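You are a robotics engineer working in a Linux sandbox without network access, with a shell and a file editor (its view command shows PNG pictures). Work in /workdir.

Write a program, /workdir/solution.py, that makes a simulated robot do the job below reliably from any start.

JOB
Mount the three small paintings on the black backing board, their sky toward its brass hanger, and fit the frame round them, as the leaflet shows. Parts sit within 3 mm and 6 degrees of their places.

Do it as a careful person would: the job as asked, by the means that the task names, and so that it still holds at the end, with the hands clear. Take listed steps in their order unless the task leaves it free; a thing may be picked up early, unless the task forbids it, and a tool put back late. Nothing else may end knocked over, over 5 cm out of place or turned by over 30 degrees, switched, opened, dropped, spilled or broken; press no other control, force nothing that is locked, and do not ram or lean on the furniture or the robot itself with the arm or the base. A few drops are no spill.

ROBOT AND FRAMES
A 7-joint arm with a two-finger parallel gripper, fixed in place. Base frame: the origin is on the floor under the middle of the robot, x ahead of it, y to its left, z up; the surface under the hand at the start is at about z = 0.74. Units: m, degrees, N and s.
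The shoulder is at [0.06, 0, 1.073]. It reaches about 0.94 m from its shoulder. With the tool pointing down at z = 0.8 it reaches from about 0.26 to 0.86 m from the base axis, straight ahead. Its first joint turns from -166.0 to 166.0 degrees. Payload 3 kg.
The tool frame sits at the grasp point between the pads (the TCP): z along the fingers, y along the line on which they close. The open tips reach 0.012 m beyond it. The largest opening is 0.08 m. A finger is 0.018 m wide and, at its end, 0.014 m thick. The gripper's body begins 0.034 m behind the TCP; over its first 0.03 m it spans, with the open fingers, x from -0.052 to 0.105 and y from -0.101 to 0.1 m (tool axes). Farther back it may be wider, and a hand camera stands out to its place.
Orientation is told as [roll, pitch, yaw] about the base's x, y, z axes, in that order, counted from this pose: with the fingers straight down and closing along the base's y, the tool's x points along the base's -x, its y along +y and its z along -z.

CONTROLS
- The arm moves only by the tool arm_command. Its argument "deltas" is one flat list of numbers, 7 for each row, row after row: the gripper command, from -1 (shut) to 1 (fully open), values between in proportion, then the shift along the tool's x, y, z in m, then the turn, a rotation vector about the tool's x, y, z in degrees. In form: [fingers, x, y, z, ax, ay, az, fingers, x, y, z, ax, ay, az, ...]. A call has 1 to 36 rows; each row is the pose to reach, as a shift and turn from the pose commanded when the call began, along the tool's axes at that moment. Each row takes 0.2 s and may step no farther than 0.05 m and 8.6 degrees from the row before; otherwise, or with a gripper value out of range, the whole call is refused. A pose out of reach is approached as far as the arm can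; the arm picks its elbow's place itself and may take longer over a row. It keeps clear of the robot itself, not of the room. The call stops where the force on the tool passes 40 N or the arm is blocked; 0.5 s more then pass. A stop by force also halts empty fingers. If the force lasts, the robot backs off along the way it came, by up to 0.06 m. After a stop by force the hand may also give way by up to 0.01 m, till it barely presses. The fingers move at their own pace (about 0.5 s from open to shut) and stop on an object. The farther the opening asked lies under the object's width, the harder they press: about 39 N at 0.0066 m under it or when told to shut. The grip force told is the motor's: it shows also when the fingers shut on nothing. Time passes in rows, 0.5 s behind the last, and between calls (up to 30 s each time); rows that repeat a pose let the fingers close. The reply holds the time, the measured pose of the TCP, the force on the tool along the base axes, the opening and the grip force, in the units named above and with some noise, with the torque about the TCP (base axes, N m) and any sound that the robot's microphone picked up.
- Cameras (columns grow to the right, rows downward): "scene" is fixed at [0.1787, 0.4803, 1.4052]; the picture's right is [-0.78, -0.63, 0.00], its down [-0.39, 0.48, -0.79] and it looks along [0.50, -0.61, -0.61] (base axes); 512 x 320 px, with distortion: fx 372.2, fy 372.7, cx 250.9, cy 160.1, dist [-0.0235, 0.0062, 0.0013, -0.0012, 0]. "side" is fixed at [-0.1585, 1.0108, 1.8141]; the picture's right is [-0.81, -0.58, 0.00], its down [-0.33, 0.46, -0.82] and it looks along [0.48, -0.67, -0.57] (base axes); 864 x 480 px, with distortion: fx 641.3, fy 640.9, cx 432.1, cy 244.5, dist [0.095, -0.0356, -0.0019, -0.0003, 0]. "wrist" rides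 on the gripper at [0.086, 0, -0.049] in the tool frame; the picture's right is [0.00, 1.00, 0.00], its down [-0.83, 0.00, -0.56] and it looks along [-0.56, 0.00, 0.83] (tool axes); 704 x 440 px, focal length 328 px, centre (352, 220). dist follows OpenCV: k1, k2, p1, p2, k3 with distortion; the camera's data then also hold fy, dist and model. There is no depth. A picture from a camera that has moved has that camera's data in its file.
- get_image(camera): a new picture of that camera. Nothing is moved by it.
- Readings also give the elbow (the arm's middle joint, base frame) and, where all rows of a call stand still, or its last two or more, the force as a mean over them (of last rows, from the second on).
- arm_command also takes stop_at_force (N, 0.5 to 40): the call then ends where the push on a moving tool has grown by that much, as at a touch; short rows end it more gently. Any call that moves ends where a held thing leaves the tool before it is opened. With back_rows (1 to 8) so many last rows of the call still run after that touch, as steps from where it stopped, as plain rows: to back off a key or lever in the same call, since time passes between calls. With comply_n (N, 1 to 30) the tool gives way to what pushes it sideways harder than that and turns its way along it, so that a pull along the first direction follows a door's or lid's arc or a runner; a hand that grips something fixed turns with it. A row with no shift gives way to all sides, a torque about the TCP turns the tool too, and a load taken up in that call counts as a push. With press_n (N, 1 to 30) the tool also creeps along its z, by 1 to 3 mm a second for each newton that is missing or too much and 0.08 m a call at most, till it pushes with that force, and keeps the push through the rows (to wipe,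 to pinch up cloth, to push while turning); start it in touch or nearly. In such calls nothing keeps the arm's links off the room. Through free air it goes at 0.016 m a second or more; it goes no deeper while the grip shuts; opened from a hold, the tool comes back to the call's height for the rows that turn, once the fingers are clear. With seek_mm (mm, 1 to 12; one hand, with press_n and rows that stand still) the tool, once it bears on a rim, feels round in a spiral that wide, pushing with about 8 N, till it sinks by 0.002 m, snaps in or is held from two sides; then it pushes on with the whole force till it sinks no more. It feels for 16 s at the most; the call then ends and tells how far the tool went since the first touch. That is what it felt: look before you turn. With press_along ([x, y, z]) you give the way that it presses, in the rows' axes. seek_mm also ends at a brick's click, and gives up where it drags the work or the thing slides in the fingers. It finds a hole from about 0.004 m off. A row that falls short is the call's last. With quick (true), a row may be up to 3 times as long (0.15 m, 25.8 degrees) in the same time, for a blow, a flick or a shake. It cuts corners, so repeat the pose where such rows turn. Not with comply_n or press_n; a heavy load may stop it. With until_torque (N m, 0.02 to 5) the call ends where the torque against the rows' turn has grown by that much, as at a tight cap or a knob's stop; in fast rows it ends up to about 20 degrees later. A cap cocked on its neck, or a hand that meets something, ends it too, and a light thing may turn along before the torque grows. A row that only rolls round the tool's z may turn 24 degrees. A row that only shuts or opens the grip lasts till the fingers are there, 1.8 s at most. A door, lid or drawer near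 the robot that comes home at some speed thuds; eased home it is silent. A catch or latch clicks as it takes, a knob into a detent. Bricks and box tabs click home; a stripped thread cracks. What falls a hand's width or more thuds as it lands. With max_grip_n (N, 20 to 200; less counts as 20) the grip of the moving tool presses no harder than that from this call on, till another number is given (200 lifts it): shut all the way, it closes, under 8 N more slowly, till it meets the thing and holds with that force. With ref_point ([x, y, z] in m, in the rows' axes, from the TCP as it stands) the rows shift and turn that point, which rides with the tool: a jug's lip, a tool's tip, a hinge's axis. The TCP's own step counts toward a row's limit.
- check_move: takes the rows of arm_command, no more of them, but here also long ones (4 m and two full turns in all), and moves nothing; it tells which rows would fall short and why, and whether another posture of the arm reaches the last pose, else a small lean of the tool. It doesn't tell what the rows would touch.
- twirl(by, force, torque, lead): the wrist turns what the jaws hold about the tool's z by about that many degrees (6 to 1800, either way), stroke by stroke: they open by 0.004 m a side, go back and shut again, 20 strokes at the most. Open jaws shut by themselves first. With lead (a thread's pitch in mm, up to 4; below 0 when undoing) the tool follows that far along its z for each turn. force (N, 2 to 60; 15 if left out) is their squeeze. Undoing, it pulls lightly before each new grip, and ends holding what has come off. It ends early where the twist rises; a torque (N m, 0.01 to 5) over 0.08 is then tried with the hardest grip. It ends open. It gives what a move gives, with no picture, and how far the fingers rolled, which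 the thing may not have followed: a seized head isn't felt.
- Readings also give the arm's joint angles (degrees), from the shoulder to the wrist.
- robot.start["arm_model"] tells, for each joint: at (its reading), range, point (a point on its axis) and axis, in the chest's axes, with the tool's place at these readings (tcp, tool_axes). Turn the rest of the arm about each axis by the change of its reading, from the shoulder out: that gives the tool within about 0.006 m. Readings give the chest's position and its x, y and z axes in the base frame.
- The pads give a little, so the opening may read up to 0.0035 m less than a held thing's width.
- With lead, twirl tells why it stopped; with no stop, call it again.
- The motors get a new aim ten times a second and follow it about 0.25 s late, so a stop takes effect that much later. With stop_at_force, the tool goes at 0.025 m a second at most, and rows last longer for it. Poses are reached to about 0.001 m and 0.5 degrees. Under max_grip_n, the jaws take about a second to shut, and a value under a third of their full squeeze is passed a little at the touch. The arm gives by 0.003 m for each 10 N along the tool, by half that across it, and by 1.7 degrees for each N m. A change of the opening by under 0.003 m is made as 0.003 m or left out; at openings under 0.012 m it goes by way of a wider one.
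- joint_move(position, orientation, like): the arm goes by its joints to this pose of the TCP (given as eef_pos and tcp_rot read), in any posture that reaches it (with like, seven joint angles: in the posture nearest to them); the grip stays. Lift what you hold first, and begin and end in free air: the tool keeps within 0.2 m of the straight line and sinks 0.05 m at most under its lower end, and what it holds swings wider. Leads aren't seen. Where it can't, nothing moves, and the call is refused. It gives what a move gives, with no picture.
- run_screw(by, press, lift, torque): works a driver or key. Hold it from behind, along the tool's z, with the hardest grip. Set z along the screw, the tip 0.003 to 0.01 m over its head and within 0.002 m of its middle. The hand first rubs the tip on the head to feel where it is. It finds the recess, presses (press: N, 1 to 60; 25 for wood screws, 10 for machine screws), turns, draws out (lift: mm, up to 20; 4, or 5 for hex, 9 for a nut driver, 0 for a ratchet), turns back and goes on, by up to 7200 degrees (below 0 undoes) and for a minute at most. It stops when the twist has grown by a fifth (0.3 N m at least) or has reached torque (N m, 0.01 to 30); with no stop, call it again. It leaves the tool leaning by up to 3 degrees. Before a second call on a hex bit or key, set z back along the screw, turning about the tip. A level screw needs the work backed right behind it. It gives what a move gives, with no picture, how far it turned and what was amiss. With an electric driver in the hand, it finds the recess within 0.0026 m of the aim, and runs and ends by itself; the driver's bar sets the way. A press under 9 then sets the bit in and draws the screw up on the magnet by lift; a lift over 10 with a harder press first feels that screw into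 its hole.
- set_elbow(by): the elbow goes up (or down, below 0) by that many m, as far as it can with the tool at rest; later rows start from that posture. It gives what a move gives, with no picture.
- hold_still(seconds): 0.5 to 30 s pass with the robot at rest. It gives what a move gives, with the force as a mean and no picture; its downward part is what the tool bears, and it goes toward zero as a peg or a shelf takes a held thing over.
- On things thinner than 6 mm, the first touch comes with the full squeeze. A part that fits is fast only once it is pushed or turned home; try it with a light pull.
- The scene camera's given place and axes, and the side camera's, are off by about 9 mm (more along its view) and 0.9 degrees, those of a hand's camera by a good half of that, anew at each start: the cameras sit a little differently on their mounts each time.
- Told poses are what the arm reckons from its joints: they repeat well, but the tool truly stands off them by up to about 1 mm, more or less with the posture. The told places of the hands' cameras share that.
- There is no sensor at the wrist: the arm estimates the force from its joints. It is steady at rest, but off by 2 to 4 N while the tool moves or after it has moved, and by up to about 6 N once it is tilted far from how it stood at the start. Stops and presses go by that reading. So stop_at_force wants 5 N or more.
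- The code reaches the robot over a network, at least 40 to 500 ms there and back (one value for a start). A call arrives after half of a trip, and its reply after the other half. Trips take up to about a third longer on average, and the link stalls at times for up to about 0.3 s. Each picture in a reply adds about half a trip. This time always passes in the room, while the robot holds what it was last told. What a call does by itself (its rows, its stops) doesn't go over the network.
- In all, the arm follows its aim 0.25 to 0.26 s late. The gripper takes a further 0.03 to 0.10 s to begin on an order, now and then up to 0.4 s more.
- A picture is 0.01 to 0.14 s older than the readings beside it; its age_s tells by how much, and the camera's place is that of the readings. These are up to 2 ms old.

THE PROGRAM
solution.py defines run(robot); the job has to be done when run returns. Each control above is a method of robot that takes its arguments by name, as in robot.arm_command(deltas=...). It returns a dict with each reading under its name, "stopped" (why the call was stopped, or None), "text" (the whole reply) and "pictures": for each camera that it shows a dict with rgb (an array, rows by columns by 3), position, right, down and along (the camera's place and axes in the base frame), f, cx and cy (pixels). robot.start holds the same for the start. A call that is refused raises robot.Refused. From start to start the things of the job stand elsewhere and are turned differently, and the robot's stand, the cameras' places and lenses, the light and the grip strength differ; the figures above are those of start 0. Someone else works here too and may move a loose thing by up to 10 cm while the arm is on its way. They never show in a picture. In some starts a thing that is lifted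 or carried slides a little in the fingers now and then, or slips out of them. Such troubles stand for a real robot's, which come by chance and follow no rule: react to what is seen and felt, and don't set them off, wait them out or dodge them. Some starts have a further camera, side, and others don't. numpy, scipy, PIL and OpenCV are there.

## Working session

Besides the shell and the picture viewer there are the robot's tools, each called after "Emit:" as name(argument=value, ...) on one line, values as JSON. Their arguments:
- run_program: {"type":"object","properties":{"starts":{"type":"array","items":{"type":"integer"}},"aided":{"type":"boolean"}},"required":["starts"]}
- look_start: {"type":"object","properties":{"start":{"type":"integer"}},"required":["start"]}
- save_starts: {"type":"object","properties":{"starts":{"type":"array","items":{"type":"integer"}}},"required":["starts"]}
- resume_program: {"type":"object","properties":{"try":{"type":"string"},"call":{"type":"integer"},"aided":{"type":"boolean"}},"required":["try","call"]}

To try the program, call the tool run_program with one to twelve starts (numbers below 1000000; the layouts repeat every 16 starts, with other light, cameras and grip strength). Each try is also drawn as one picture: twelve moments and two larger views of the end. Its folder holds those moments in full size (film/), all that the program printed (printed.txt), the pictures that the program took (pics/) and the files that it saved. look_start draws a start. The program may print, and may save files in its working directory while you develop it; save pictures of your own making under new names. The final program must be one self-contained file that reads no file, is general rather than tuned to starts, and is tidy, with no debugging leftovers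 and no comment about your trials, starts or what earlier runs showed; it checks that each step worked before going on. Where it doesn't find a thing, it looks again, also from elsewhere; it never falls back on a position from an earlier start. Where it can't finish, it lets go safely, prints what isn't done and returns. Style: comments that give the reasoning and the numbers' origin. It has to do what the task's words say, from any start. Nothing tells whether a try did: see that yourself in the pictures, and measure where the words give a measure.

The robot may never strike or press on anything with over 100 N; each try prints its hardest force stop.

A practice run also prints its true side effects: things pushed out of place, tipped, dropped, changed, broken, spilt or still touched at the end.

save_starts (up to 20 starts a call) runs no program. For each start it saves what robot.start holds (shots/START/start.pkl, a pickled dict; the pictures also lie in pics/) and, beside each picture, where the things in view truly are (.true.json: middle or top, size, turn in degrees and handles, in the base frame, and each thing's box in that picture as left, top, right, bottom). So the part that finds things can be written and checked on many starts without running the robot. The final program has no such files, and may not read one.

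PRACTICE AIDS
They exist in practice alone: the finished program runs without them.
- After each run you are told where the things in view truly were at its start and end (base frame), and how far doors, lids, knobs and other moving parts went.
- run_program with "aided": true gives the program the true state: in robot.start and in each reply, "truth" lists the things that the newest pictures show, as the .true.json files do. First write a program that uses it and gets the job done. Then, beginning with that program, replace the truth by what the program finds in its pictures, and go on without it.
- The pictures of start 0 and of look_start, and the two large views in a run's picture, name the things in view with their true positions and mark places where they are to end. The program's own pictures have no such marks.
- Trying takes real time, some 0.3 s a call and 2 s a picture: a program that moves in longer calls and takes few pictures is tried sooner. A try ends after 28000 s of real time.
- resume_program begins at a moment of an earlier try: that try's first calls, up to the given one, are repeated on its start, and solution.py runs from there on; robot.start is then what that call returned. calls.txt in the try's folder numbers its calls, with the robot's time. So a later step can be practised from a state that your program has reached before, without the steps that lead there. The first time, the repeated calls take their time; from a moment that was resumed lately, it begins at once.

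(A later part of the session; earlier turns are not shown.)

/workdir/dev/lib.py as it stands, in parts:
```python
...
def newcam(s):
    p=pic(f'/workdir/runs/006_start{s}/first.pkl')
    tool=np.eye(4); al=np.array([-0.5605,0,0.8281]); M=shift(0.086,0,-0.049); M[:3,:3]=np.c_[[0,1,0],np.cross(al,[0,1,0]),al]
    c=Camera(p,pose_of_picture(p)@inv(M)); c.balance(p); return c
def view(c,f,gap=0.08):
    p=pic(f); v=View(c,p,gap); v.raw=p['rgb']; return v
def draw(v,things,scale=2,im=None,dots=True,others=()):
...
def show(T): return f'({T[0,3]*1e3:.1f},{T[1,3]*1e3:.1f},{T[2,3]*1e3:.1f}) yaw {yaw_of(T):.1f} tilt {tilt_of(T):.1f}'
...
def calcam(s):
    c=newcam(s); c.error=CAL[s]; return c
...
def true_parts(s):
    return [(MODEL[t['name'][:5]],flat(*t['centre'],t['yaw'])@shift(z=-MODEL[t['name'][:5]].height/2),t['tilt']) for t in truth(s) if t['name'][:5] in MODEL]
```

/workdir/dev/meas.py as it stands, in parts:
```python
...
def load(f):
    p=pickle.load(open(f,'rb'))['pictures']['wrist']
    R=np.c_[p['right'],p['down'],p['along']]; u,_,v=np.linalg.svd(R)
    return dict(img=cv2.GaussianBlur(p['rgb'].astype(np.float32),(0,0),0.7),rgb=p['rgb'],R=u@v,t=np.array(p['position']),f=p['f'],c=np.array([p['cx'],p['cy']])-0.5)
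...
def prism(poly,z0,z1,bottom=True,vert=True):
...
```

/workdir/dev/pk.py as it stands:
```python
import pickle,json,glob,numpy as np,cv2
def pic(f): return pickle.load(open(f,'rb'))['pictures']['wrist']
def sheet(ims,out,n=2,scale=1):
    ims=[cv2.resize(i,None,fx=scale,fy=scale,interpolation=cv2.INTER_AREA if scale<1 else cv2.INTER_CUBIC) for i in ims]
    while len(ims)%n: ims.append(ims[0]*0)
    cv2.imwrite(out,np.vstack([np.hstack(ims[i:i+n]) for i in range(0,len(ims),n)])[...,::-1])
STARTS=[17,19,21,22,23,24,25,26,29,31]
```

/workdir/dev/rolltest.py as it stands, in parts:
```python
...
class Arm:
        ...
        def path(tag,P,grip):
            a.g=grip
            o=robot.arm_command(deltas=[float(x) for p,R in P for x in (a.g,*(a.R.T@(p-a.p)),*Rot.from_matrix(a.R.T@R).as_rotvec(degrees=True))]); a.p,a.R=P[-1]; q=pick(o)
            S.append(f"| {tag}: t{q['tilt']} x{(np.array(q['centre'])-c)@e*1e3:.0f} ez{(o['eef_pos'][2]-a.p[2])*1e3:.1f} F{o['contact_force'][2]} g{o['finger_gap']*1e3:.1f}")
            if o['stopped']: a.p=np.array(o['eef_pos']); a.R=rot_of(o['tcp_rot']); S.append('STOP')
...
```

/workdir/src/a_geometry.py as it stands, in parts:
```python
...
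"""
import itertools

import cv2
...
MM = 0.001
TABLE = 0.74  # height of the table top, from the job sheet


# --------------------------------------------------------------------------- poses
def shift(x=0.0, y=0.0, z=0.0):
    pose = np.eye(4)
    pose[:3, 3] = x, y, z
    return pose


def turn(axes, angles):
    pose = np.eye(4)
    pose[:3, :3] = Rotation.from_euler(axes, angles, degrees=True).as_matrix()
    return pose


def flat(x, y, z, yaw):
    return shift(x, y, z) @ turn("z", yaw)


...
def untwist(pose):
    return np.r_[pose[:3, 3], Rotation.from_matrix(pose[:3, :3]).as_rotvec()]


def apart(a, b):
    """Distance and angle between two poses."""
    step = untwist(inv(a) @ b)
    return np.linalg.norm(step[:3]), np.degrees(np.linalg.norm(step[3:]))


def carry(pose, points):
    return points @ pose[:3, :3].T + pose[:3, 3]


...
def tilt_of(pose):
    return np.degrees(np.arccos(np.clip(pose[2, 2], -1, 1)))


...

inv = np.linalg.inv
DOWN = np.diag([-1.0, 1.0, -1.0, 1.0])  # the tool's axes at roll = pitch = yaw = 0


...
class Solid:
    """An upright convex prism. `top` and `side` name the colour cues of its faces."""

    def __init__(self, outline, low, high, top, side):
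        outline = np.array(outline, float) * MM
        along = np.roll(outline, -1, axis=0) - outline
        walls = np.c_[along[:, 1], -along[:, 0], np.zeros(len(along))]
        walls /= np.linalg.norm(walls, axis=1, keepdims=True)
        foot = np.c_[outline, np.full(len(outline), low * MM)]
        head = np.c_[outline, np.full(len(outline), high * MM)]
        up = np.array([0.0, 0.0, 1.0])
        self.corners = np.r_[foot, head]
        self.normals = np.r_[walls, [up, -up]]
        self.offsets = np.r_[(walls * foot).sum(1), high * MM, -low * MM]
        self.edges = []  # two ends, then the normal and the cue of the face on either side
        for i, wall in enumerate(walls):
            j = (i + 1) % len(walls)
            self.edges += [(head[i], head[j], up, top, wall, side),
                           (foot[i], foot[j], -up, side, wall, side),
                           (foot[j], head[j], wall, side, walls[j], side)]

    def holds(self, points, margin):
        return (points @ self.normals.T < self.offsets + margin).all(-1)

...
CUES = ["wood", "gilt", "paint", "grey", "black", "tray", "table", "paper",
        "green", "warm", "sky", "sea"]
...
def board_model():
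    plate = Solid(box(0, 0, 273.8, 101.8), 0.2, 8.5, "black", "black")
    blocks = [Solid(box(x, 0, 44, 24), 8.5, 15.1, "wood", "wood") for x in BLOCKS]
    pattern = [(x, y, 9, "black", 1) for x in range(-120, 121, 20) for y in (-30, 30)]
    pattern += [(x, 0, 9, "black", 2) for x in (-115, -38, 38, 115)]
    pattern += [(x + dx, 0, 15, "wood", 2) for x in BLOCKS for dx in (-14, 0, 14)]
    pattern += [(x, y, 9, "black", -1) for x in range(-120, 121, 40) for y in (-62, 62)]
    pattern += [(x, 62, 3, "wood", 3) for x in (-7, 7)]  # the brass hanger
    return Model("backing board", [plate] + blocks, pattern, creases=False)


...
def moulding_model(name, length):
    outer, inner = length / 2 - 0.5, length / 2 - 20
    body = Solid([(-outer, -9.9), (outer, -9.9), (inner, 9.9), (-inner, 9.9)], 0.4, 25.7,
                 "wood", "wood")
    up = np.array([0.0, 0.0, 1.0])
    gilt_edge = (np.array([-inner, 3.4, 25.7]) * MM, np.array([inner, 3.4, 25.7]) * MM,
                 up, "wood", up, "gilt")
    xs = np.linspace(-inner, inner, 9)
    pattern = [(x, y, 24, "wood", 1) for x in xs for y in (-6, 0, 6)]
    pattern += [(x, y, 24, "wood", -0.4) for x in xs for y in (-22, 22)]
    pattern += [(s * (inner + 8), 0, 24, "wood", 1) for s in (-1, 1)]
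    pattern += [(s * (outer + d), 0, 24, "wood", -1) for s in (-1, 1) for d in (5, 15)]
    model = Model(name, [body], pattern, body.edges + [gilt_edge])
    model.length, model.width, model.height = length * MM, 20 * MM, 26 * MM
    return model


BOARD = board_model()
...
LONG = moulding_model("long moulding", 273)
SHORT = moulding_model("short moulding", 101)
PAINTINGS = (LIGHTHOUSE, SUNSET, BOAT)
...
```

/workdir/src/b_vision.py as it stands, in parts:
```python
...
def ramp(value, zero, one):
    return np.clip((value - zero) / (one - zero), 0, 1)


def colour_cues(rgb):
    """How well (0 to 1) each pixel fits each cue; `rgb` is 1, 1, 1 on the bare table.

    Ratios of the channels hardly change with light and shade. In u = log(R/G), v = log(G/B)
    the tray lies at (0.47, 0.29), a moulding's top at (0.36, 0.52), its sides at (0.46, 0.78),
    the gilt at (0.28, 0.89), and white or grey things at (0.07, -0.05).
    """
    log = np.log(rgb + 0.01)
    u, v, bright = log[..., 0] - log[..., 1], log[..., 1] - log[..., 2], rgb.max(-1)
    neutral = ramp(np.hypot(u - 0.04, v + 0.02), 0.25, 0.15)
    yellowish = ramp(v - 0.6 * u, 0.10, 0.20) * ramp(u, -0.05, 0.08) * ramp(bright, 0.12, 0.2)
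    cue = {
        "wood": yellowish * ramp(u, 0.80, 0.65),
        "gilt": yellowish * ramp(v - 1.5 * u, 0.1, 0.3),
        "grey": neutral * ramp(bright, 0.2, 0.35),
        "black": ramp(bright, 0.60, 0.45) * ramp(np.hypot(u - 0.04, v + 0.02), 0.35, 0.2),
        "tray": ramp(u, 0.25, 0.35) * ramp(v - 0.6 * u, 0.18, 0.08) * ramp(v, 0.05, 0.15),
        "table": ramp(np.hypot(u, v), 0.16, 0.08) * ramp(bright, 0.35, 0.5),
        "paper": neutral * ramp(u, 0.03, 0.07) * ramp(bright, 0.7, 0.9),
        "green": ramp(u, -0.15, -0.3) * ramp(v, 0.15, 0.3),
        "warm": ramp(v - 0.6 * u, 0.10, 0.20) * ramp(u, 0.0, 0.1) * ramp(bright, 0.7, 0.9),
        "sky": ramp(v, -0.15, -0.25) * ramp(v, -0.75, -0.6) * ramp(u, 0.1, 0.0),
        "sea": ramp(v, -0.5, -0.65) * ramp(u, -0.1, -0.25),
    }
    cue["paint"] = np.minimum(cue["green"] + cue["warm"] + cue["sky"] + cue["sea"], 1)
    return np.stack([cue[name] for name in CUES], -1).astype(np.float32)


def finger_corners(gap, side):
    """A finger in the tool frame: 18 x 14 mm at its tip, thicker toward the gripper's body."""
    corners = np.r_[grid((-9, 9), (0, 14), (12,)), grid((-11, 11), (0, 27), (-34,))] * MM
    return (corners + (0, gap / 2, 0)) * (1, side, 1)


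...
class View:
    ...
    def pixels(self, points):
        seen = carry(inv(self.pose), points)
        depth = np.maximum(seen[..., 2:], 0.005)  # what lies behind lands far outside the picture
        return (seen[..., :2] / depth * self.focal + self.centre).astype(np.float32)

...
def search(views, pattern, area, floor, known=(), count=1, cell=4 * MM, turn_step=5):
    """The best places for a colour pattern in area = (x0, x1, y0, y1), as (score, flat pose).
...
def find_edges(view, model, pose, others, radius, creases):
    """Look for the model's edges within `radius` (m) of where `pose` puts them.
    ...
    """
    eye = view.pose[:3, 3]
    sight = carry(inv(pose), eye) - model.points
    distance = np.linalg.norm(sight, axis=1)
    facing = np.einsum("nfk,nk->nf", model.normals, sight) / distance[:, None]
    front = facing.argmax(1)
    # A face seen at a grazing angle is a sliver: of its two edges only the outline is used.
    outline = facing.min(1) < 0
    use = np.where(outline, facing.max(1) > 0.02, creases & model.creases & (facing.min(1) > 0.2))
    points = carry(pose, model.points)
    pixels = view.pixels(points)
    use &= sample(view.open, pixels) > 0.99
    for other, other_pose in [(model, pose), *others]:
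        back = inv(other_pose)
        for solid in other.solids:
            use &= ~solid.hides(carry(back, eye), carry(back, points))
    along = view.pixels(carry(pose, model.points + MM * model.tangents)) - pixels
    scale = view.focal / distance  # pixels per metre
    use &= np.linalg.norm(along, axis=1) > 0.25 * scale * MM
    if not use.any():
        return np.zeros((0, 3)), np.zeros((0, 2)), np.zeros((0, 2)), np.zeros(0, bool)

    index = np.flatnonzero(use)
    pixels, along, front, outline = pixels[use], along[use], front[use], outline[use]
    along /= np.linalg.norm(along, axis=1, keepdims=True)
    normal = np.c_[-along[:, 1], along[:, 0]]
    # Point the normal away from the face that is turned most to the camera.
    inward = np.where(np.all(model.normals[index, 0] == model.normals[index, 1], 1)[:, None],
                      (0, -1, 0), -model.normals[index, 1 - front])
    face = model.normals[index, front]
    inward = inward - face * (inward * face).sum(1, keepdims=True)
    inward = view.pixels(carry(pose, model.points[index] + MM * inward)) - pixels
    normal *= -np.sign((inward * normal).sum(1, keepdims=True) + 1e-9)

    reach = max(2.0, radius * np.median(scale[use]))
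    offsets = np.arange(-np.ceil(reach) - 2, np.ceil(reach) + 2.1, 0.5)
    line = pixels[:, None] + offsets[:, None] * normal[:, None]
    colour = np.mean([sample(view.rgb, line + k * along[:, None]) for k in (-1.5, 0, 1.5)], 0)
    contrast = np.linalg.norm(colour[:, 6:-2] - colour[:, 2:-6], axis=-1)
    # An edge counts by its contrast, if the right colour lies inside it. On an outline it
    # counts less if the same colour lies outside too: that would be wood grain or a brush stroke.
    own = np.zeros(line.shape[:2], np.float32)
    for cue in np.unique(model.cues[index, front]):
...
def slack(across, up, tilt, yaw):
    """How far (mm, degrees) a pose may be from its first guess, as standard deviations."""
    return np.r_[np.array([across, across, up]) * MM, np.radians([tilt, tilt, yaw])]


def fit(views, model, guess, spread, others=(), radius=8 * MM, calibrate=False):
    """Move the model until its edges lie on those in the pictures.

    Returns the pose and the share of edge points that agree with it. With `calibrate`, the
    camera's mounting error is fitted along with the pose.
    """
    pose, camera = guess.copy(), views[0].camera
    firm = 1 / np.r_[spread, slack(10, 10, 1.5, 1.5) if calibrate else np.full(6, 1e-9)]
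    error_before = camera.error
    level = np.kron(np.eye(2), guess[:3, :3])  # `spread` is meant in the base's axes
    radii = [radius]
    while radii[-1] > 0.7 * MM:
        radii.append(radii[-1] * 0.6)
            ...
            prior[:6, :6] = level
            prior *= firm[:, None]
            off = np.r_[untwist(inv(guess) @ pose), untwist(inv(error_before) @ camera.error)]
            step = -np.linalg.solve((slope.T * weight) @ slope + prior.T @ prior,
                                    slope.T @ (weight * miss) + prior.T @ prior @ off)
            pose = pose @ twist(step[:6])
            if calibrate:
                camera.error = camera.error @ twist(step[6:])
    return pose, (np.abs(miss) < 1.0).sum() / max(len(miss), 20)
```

View /tmp/a.png

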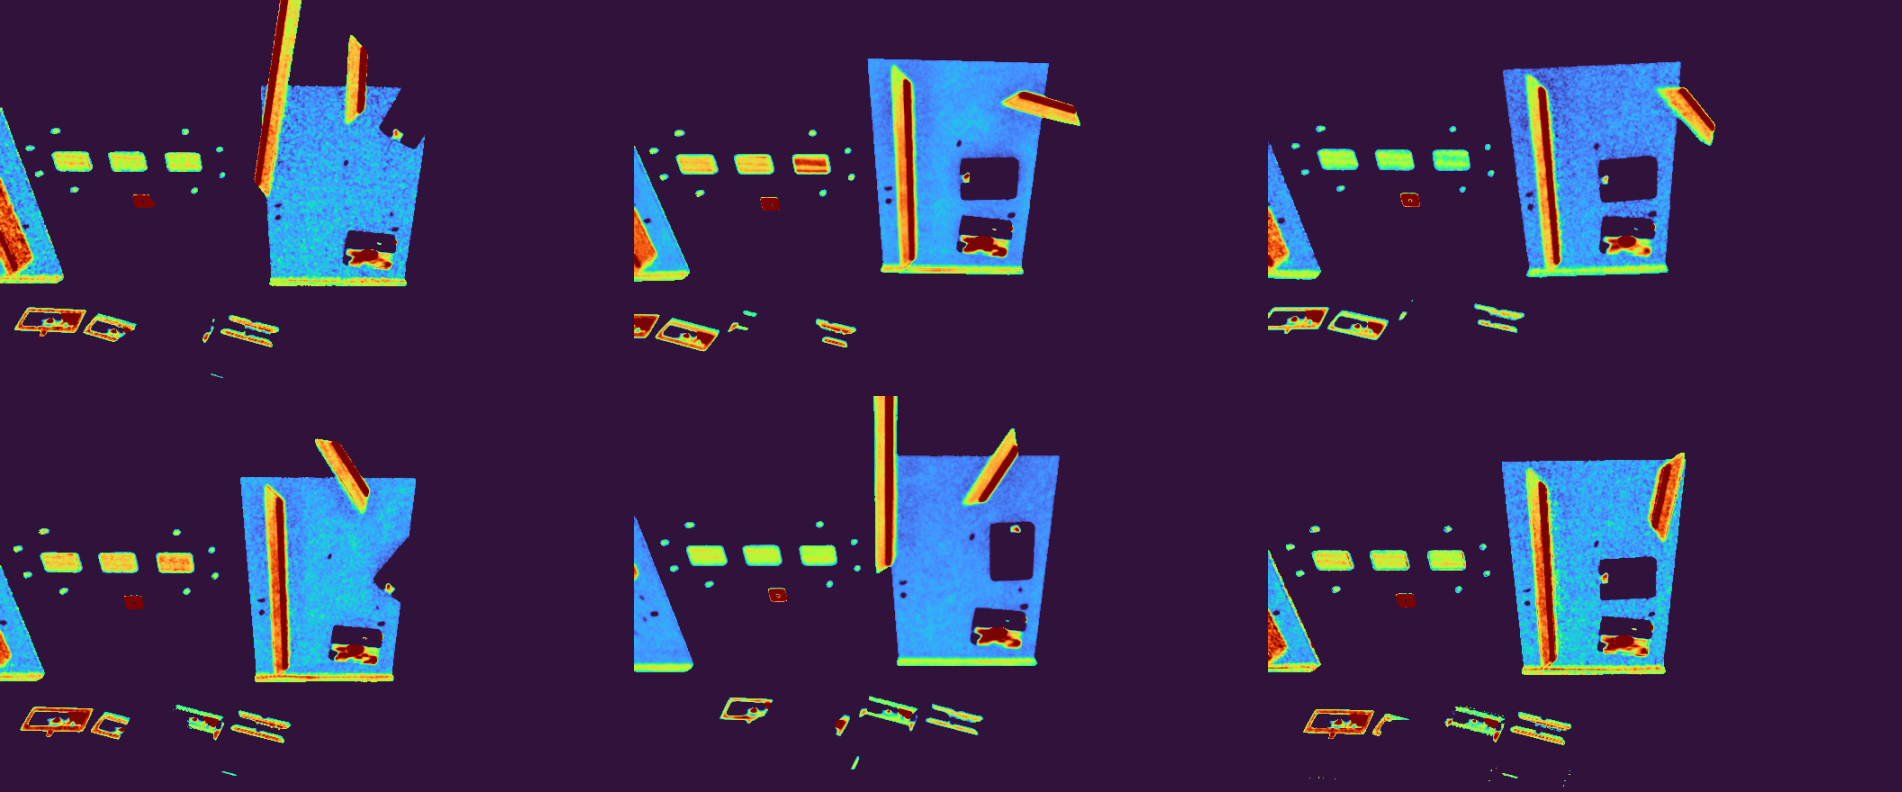

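```bash
cd /workdir; python - <<'E'
s=open('src/a_geometry.py').read()
s=s.replace('''        up = np.array([0.0, 0.0, 1.0])
        self.corners = np.r_[foot, head]
        self.normals = np.r_[walls, [up, -up]]''','''        self.corners = np.r_[foot, head]
        self.normals = np.r_[walls, [UP, -UP]]''')
s=s.replace('''        self.edges = []  # two ends, then the normal and the cue of the face on either side
        for i, wall in enumerate(walls):
            j = (i + 1) % len(walls)
            self.edges += [(head[i], head[j], up, top, wall, side),
                           (foot[i], foot[j], -up, side, wall, side),
                           (foot[j], head[j], wall, side, walls[j], side)]
''','''        self.edges = []  # two ends, then the normal and cue of the faces to the left and right
        for i, wall in enumerate(walls):
            j = (i + 1) % len(walls)
            if side is None:
                self.edges += [(head[i], head[j], UP, top, -UP, top)]
            else:
                self.edges += [(head[i], head[j], UP, top, wall, side),
                               (foot[j], foot[i], -UP, side, wall, side),
                               (foot[j], head[j], wall, side, walls[j], side)]
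''')
s=s.replace('''    """An upright convex prism. `top` and `side` name the colour cues of its faces."""''','''    """An upright convex prism. `top` and `side` name the colour cues of its faces.

    Without a `side` cue, the sides don't stand out and only the top's outline is used.
    """''')
s=s.replace('''inv = np.linalg.inv
''','''inv = np.linalg.inv
UP = np.array([0.0, 0.0, 1.0])
''')
s=s.replace('''8.5, 15.1, "wood", "wood")''','''8.5, 15.1, "wood", None)''')
s=s.replace('''    up = np.array([0.0, 0.0, 1.0])
    gilt_edge = (np.array([-inner, 3.4, 25.7]) * MM, np.array([inner, 3.4, 25.7]) * MM,
                 up, "wood", up, "gilt")''','''    gilt_edge = (np.array([-inner, 3.4, 25.7]) * MM, np.array([inner, 3.4, 25.7]) * MM,
                 UP, "gilt", -UP, "wood")''')
s=s.replace('''(x, 62, 3, "wood", 3)''','''(x, 62, 3, "gilt", 3)''')
open('src/a_geometry.py','w').write(s)

s=open('src/b_vision.py').read()
a=s.index('def colour_cues'); b=s.index('def finger_corners')
s=s[:a]+'''def colour_cues(rgb):
    """How well (0 to 1) each pixel fits each cue; `rgb` is 1, 1, 1 on the bare table.

    Ratios of the channels hardly change with light and shade. With u = log(R/G) and
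    v = log(G/B), the hue v/u is 0.75 on a tray, 1.1 to 1.5 on wood and 2.7 on gilt. Grey
    things lie at (u, v) = (0.08, -0.03), the green hill at (-0.6, 0.7), the boat's sky at
    v = -0.35 and the sea at v = -0.7. The board is 0.43 times as bright as the table.
    """
    log = np.log(rgb + 0.01)
    u, v, bright = log[..., 0] - log[..., 1], log[..., 1] - log[..., 2], rgb.max(-1)
    hue = v / np.maximum(u, 0.05)
    neutral = ramp(np.hypot(u - 0.06, v + 0.02), 0.24, 0.14)
    yellowish = ramp(hue, 0.88, 1.05) * ramp(v, 0.12, 0.22) * ramp(u, -0.05, 0.03)
    cue = {
        "wood": yellowish * ramp(u, 0.6, 0.5),
        "gilt": yellowish * ramp(hue, 1.6, 2.0),
        "grey": neutral * ramp(bright, 0.2, 0.35),
        "black": neutral * ramp(bright, 0.68, 0.55),
        "tray": ramp(hue, 1.05, 0.88) * ramp(hue, 0.3, 0.5) * ramp(u, 0.15, 0.25),
        "table": ramp(np.hypot(u, v), 0.12, 0.06) * ramp(bright, 0.35, 0.5),
        "paper": neutral * ramp(u, 0.03, 0.07) * ramp(bright, 0.6, 0.8),
        "green": ramp(u, -0.15, -0.3) * ramp(v, 0.2, 0.35),
        "warm": yellowish * ramp(bright, 0.7, 0.9),
        "sky": ramp(v, -0.12, -0.2) * ramp(v, -0.58, -0.48) * ramp(u, 0.1, 0.0),
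        "sea": ramp(v, -0.48, -0.58) * ramp(u, 0.0, -0.15),
    }
    cue["paint"] = np.minimum(cue["green"] + cue["warm"] + cue["sky"] + cue["sea"], 1)
    return np.stack([cue[name] for name in CUES], -1).astype(np.float32)


'''+s[b:]
a=s.index("    normal = np.c_[-along[:, 1], along[:, 0]]"); b=s.index("    reach = max(2.0")
s=s[:a]+'''    # The normal points away from the face that is turned most to the camera.
    normal = np.c_[-along[:, 1], along[:, 0]] * (1 - 2 * front[:, None])

'''+s[b:]
s=s.replace("facing.max(1) > 0.02","facing.max(1) > 0")
s=s.replace('''    return pose, (np.abs(miss) < 1.0).sum() / max(len(miss), 20)
''','''    agree = (np.abs(miss) < 1.0).sum()
    return Fit(pose, agree / max(len(miss), 20), 2 * agree - len(miss))
''')
s=s.replace('''def fit(views''','''# `share` of the edge points in view agree with the pose; `net` is their lead over the others.
Fit = collections.namedtuple("Fit", "pose share net")


def fit(views''')
s=s.replace('''    Returns the pose and the share of edge points that agree with it. With `calibrate`, the
    camera's mounting error is fitted along with the pose.''','''    With `calibrate`, the camera's mounting error is fitted along with the pose.''')
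s+='''def attitudes(model, guess):
    """The ways a part may lie where its pattern was found."""
    if model in PAINTINGS:
        return [guess]
    poses = []
    for yaw, roll in itertools.product((0, 180), (0, 90, -90, 180)):
        middle = (model.width if roll % 180 else model.height) / 2
        poses.append(guess @ flat(0, 0, middle, yaw) @ turn("x", roll) @ shift(z=-model.height / 2))
    return poses


def find_parts(views, model, area, known, floor=TRAY_TOP, cell=4 * MM, count=4):
    """The fits of all parts of one kind in the area, the best first."""
    fits = []
    for score, guess in search(views, model.pattern, area, floor, known, count, cell):
        if score < 0.55:
            break
        if any(model.solids[0].holds(carry(inv(other.pose), guess[:3, 3] + 10 * MM * UP), 5 * MM)
               for other in fits):
            continue
        tries = [fit(views, model, pose, slack(10, 4, 3, 8), known, 12 * MM)
                 for pose in attitudes(model, guess)]
        best = max(tries, key=lambda found: found.net)
        best = fit(views, model, best.pose, slack(10, 10, 10, 8), known, 4 * MM)
        if best.share > 0.55:
            fits.append(best)
    return sorted(fits, key=lambda found: -found.share)


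'''
open('src/b_vision.py','w').write(s)
s=open('src/a_geometry.py').read()
s=s.replace("import itertools\n","import collections\nimport itertools\n").replace("from the job sheet\n","from the job sheet\nTRAY_TOP = TABLE + 6 * MM\n")
open('src/a_geometry.py','w').write(s)
E
cat > dev/t_cal.py <<'E'
from lib import *
ims=[];E={}
def rms(V,T):
    o=[];b=[]
    for v in V:
        P,px,n,met=find_edges(v,BOARD,T,[],0.6*MM,True); e=((v.pixels(carry(T,P))-px)*n).sum(1); o.append(np.median(abs(e[met])))
        blk=(abs(P[:,1])<.02)&(abs(P[:,0])<.11); b.append(e[met&blk].mean())
    return np.round(o,2),np.round(b,2)
for s in STARTS:
    d=json.load(open(f'runs/006_start{s}/data.json')); B=[t for t in d['truth'] if t['name']=='backing board'][0]
    c=newcam(s); v=view(c,f'runs/006_start{s}/first.pkl'); t0=time.time()
    (sc,T),=search([v],BOARD.pattern,(.35,.9,-.5,.5),TABLE)
    V=[view(c,f'runs/006_start{s}/cal{y}.pkl') for y in (-90,0,90,170)]
    T1=fit([v],BOARD,T,slack(20,.02,.01,10),radius=10*MM).pose
    for sz,st in((.02,.01),(3,.3)):
        T2,q,_=fit(V,BOARD,T1,slack(20,sz,st,5),radius=20*MM,calibrate=True)
        T2,q,_=fit(V+[v],BOARD,T2,slack(20,sz,st,5),radius=3*MM,calibrate=True)
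        e=untwist(c.error); E.setdefault(s,c.error)
        print(s,round(sc,2),show(T2@shift(0,.011,0)),round(q,2),np.round(e[:3]*1e3,1),np.round(np.degrees(e[3:]),2),*rms(V+[v],T2))
pickle.dump(E,open('dev/cal.pkl','wb'))
E
python dev/t_cal.py
cat > dev/t_survey.py <<'E'
from lib import *
ims=[]
for s in STARTS:
    c=calcam(s); V=[view(c,f'runs/006_start{s}/{n}.pkl') for n in('survey-1','survey1','first')]; tp=true_parts(s); t0=time.time()
    (sc,T),=search(V,BOARD.pattern,(.35,.9,-.5,.5),TABLE); known=[(BOARD,fit(V,BOARD,T,slack(20,.02,.01,10)).pose)]
    for m in (*PAINTINGS,LONG,SHORT):
        F=find_parts(V,m,(.25,.95,-.75,.75),known)
        o=''
        for f in F:
            d,a,t=min((*apart(f.pose,T),t) for mm,T,t in tp if mm is m)
            o+=f' [{f.share:.2f} d{d*1e3:.1f} a{a:.0f} tilt {tilt_of(f.pose):.0f}/{t}]'
        print(s,m.name[:6],o); known+=[(m,f.pose) for f in F]
    print(round(time.time()-t0,1))
    if s in(17,23,31): ims+=[draw(v,known,1) for v in V]
sheet(ims,'/tmp/a.png',3,.9)
E
python dev/t_survey.py
```

```text
17 1.0 (600.8,-144.7,740.0) yaw -89.7 tilt 0.0 0.98 [-2.8  1.4 -5.1] [ 0.29  0.19 -0.5 ] [0.24 0.28 0.18 0.17 0.14] [ 0.04 -0.05  0.02  0.23 -0.12]
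17 1.0 (600.8,-144.7,740.6) yaw -89.7 tilt 0.2 0.98 [-2.8  1.7 -5.6] [ 0.3   0.2  -0.52] [0.22 0.21 0.13 0.21 0.14] [ 0.03 -0.02  0.01  0.22 -0.12]
19 1.0 (709.5,-80.2,740.0) yaw -90.1 tilt 0.0 0.96 [-7.8  1.5  6.8] [-0.12  0.03 -0.02] [0.19 0.23 0.24 0.23 0.08] [-0.14 -0.14 -0.03  0.24  0.01]
19 1.0 (709.5,-80.2,740.7) yaw -90.1 tilt 0.2 0.96 [-7.8  1.7  6.2] [-0.12  0.03 -0.02] [0.16 0.19 0.23 0.2  0.08] [-0.16 -0.13 -0.05  0.23  0.01]
21 1.0 (709.9,-181.0,740.0) yaw -90.0 tilt 0.0 0.97 [-4.4  1.3  1.7] [-0.01  0.14  0.43] [0.22 0.2  0.26 0.17 0.14] [-0.18 -0.17 -0.13  0.15 -0.16]
21 1.0 (710.0,-181.0,741.3) yaw -90.1 tilt 0.2 0.97 [-4.4  1.6  0.5] [-0.04  0.15  0.48] [0.2  0.15 0.15 0.14 0.16] [-0.2  -0.2  -0.15  0.14 -0.16]
22 1.0 (660.4,-129.7,740.0) yaw -90.0 tilt 0.0 0.93 [ 1.3 -1.9  4.7] [-0.12  0.26  0.17] [0.41 0.16 0.3  0.27 0.2 ] [-0.25 -0.11 -0.05  0.14 -0.26]
22 1.0 (660.5,-129.8,742.7) yaw -90.1 tilt 0.3 0.98 [ 1.5 -1.2  2.2] [-0.15  0.23  0.24] [0.3  0.19 0.27 0.2  0.19] [-0.28 -0.09 -0.12  0.12 -0.26]
23 1.0 (610.7,169.9,740.0) yaw -90.1 tilt 0.0 0.97 [-4.1  1.1  2.2] [-0.2  -0.19 -0.2 ] [0.3  0.15 0.27 0.21 0.23] [-0.26 -0.21 -0.31  0.02 -0.31]
23 1.0 (610.7,169.9,740.2) yaw -90.0 tilt 0.3 0.97 [-4.2  1.1  2.1] [-0.23 -0.17 -0.25] [0.22 0.16 0.18 0.21 0.24] [-0.27 -0.2  -0.3  -0.01 -0.3 ]
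24 1.0 (709.3,-180.0,740.0) yaw -89.9 tilt 0.0 0.95 [ 0.6 -6.4  1.1] [-0.02  0.51 -0.39] [0.3  0.26 0.18 0.15 0.1 ] [-0.06 -0.07  0.01  0.22 -0.22]
24 1.0 (709.3,-180.0,741.0) yaw -89.8 tilt 0.1 0.96 [ 0.6 -5.8  0.2] [ 0.01  0.5  -0.43] [0.19 0.21 0.25 0.15 0.11] [-0.04 -0.07 -0.    0.21 -0.22]
25 1.0 (600.0,-31.4,740.0) yaw 86.9 tilt 0.0 0.97 [-0.3 -1.3  7.7] [-0.08  0.26 -0.02] [0.3  0.16 0.2  0.18 0.22] [-0.23 -0.15 -0.17  0.01 -0.29]
25 1.0 (600.0,-31.4,740.5) yaw 86.9 tilt 0.2 0.98 [-0.3 -1.1  7.2] [-0.07  0.27 -0.07] [0.25 0.15 0.17 0.19 0.24] [-0.23 -0.13 -0.18 -0.   -0.29]
26 1.0 (610.3,171.2,740.0) yaw -90.1 tilt 0.0 0.96 [-2.2  4.6 -1.9] [-0.23 -0.23  0.06] [0.29 0.11 0.23 0.18 0.19] [-0.25 -0.27 -0.16  0.   -0.19]
26 1.0 (610.3,171.2,740.2) yaw -90.0 tilt 0.3 0.96 [-2.2  4.6 -2. ] [-0.24 -0.22  0.03] [0.24 0.12 0.17 0.18 0.19] [-0.26 -0.26 -0.16 -0.02 -0.18]
29 1.0 (600.5,158.7,740.0) yaw -92.8 tilt 0.0 0.97 [-2.9 -1.3  7.3] [-0.43  0.13  0.51] [0.18 0.2  0.22 0.15 0.13] [-0.2  -0.   -0.07  0.18 -0.09]
29 1.0 (600.5,158.6,740.7) yaw -92.8 tilt 0.2 0.97 [-2.9 -1.2  6.7] [-0.46  0.13  0.44] [0.13 0.16 0.19 0.18 0.14] [-0.07 -0.01 -0.07  0.17 -0.09]
31 1.0 (610.4,-78.3,740.0) yaw -89.6 tilt 0.0 0.98 [ 1.9 -6.4  8.5] [-0.38 -0.38 -0.38] [0.1  0.19 0.19 0.2  0.11] [ 0.07  0.06 -0.02  0.28 -0.11]
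31 1.0 (610.4,-78.4,740.9) yaw -89.7 tilt 0.2 0.98 [ 2.  -6.2  7.7] [-0.4  -0.4  -0.31] [0.1  0.16 0.15 0.16 0.1 ] [ 0.05  0.08 -0.04  0.27 -0.1 ]
17 lighth  [0.80 d0.6 a1 tilt 1/0]
17 sunset  [0.82 d0.6 a1 tilt 1/0]
17 sailin  [0.80 d1.4 a1 tilt 1/0]
17 long m  [0.80 d2.8 a6 tilt 5/0] [0.79 d0.7 a0 tilt 0/0]
17 short   [0.88 d2.1 a7 tilt 7/6] [0.83 d0.8 a0 tilt 0/0]
3.4
19 lighth  [0.88 d1.2 a0 tilt 0/0]
19 sunset  [0.83 d0.4 a0 tilt 0/0]
19 sailin  [0.62 d3.0 a8 tilt 7/0]
19 long m  [0.89 d2.6 a6 tilt 6/0] [0.86 d1.4 a1 tilt 1/0]
19 short   [0.95 d0.4 a1 tilt 1/0] [0.91 d1.4 a1 tilt 1/0]
3.4
21 lighth  [0.80 d1.2 a1 tilt 0/0]
21 sunset  [0.82 d1.2 a1 tilt 1/0]
21 sailin  [0.72 d2.0 a3 tilt 3/0]
21 long m  [0.91 d1.0 a2 tilt 2/0] [0.78 d2.8 a2 tilt 2/0]
21 short   [0.87 d1.6 a0 tilt 0/0] [0.81 d2.1 a0 tilt 0/0]
3.5
22 lighth  [0.89 d1.6 a7 tilt 7/7]
22 sunset  [0.81 d1.0 a1 tilt 1/0]
22 sailin  [0.71 d2.0 a2 tilt 2/0]
22 long m  [0.82 d1.7 a2 tilt 2/0] [0.67 d1.6 a2 tilt 2/0]
22 short   [0.90 d1.7 a2 tilt 2/0] [0.90 d0.7 a1 tilt 1/0]
4.9
23 lighth  [0.74 d2.2 a1 tilt 0/0]
23 sunset  [0.77 d1.0 a1 tilt 0/0]
23 sailin  [0.76 d0.8 a1 tilt 1/0]
23 long m  [0.81 d4.5 a5 tilt 5/0] [0.70 d9.4 a4 tilt 4/0]
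23 short   [0.88 d3.0 a11 tilt 11/9] [0.81 d3.1 a6 tilt 6/0]
3.3
24 lighth  [0.80 d1.3 a1 tilt 1/0]
24 sunset  [0.80 d2.3 a1 tilt 1/0]
24 sailin  [0.87 d1.4 a1 tilt 1/0]
24 long m  [0.90 d1.2 a1 tilt 1/0] [0.80 d0.7 a1 tilt 1/0]
24 short   [0.92 d1.0 a0 tilt 0/0] [0.81 d2.4 a6 tilt 6/9]
4.0
25 lighth  [0.74 d0.3 a0 tilt 0/0]
25 sunset  [0.84 d1.9 a1 tilt 1/0]
25 sailin  [0.79 d2.6 a3 tilt 3/0]
25 long m  [0.87 d1.3 a1 tilt 1/0] [0.81 d3.1 a4 tilt 4/0]
25 short   [0.88 d1.0 a3 tilt 3/0] [0.86 d3.7 a1 tilt 1/0]
3.3
26 lighth 
26 sunset  [0.83 d1.6 a1 tilt 1/0]
26 sailin  [0.80 d0.9 a1 tilt 1/0]
26 long m  [0.94 d1.0 a1 tilt 1/0] [0.86 d1.5 a1 tilt 1/0]
26 short   [0.95 d2.2 a3 tilt 3/0] [0.83 d6.1 a3 tilt 3/0]
3.8
29 lighth  [0.73 d2.8 a2 tilt 2/0]
29 sunset  [0.70 d1.4 a1 tilt 1/0]
29 sailin  [0.69 d1.6 a1 tilt 0/0]
29 long m  [0.89 d2.3 a3 tilt 3/2] [0.84 d2.5 a1 tilt 1/0]
29 short   [0.93 d2.2 a1 tilt 1/0] [0.64 d4.4 a2 tilt 2/0]
3.2
31 lighth  [0.87 d2.0 a0 tilt 0/0]
31 sunset  [0.83 d4.0 a1 tilt 0/0]
31 sailin  [0.74 d2.2 a1 tilt 1/0]
31 long m  [0.89 d3.4 a4 tilt 4/0] [0.86 d28.3 a180 tilt 180/0]
31 short   [0.96 d19.6 a91 tilt 91/90] [0.87 d1.9 a2 tilt 2/0]
3.2
```

```bash
cd /workdir; cat > /tmp/t.py <<'E'
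import sys; sys.path.insert(0,'/workdir/dev')
from lib import *
ims=[]
for s,names in ((23,('survey-1','survey1')),(26,('survey-1','survey1')),(31,('survey-1','survey1'))):
    c=calcam(s); V=[view(c,f'runs/006_start{s}/{n}.pkl') for n in names]; tp=true_parts(s)
    for v in V:
        known=[]
        for m,T,t in tp:
            f=fit([v],m,T,slack(2,.1,.1 if t==0 else 5,1),[(mm,TT) for mm,TT,_ in tp if TT is not T],2*MM); known.append((m,f.pose))
            if f.share>0: print(s,m.name,round(f.share,2),np.round(apart(T,f.pose)[0]*1e3,1))
        ims.append(draw(v,known,3)[0:1000,600:1500] )
sheet(ims,'/tmp/a.png',3,.7)
E
python /tmp/t.py | paste -sd' '
```

```text
23 lighthouse painting 0.74 0.4 23 long moulding 0.7 1.0 23 long moulding 0.74 0.3 23 short moulding 0.79 1.0 23 sunset painting 0.77 0.7 23 sailing boat painting 0.71 0.6 23 long moulding 0.62 3.1 23 long moulding 0.59 0.4 23 short moulding 0.89 2.3 26 lighthouse painting 0.73 1.8 26 long moulding 0.45 1.6 26 long moulding 0.72 1.9 26 short moulding 0.86 2.1 26 sunset painting 0.8 1.5 26 sailing boat painting 0.65 1.0 26 long moulding 0.97 0.8 26 short moulding 0.74 1.0 31 lighthouse painting 0.73 1.6 31 long moulding 0.5 0.8 31 long moulding 0.82 1.5 31 short moulding 0.35 0.3 31 sunset painting 0.79 1.3 31 sailing boat painting 0.77 1.2 31 long moulding 0.88 1.1 31 long moulding 0.74 3.1 31 short moulding 0.87 0.9
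```

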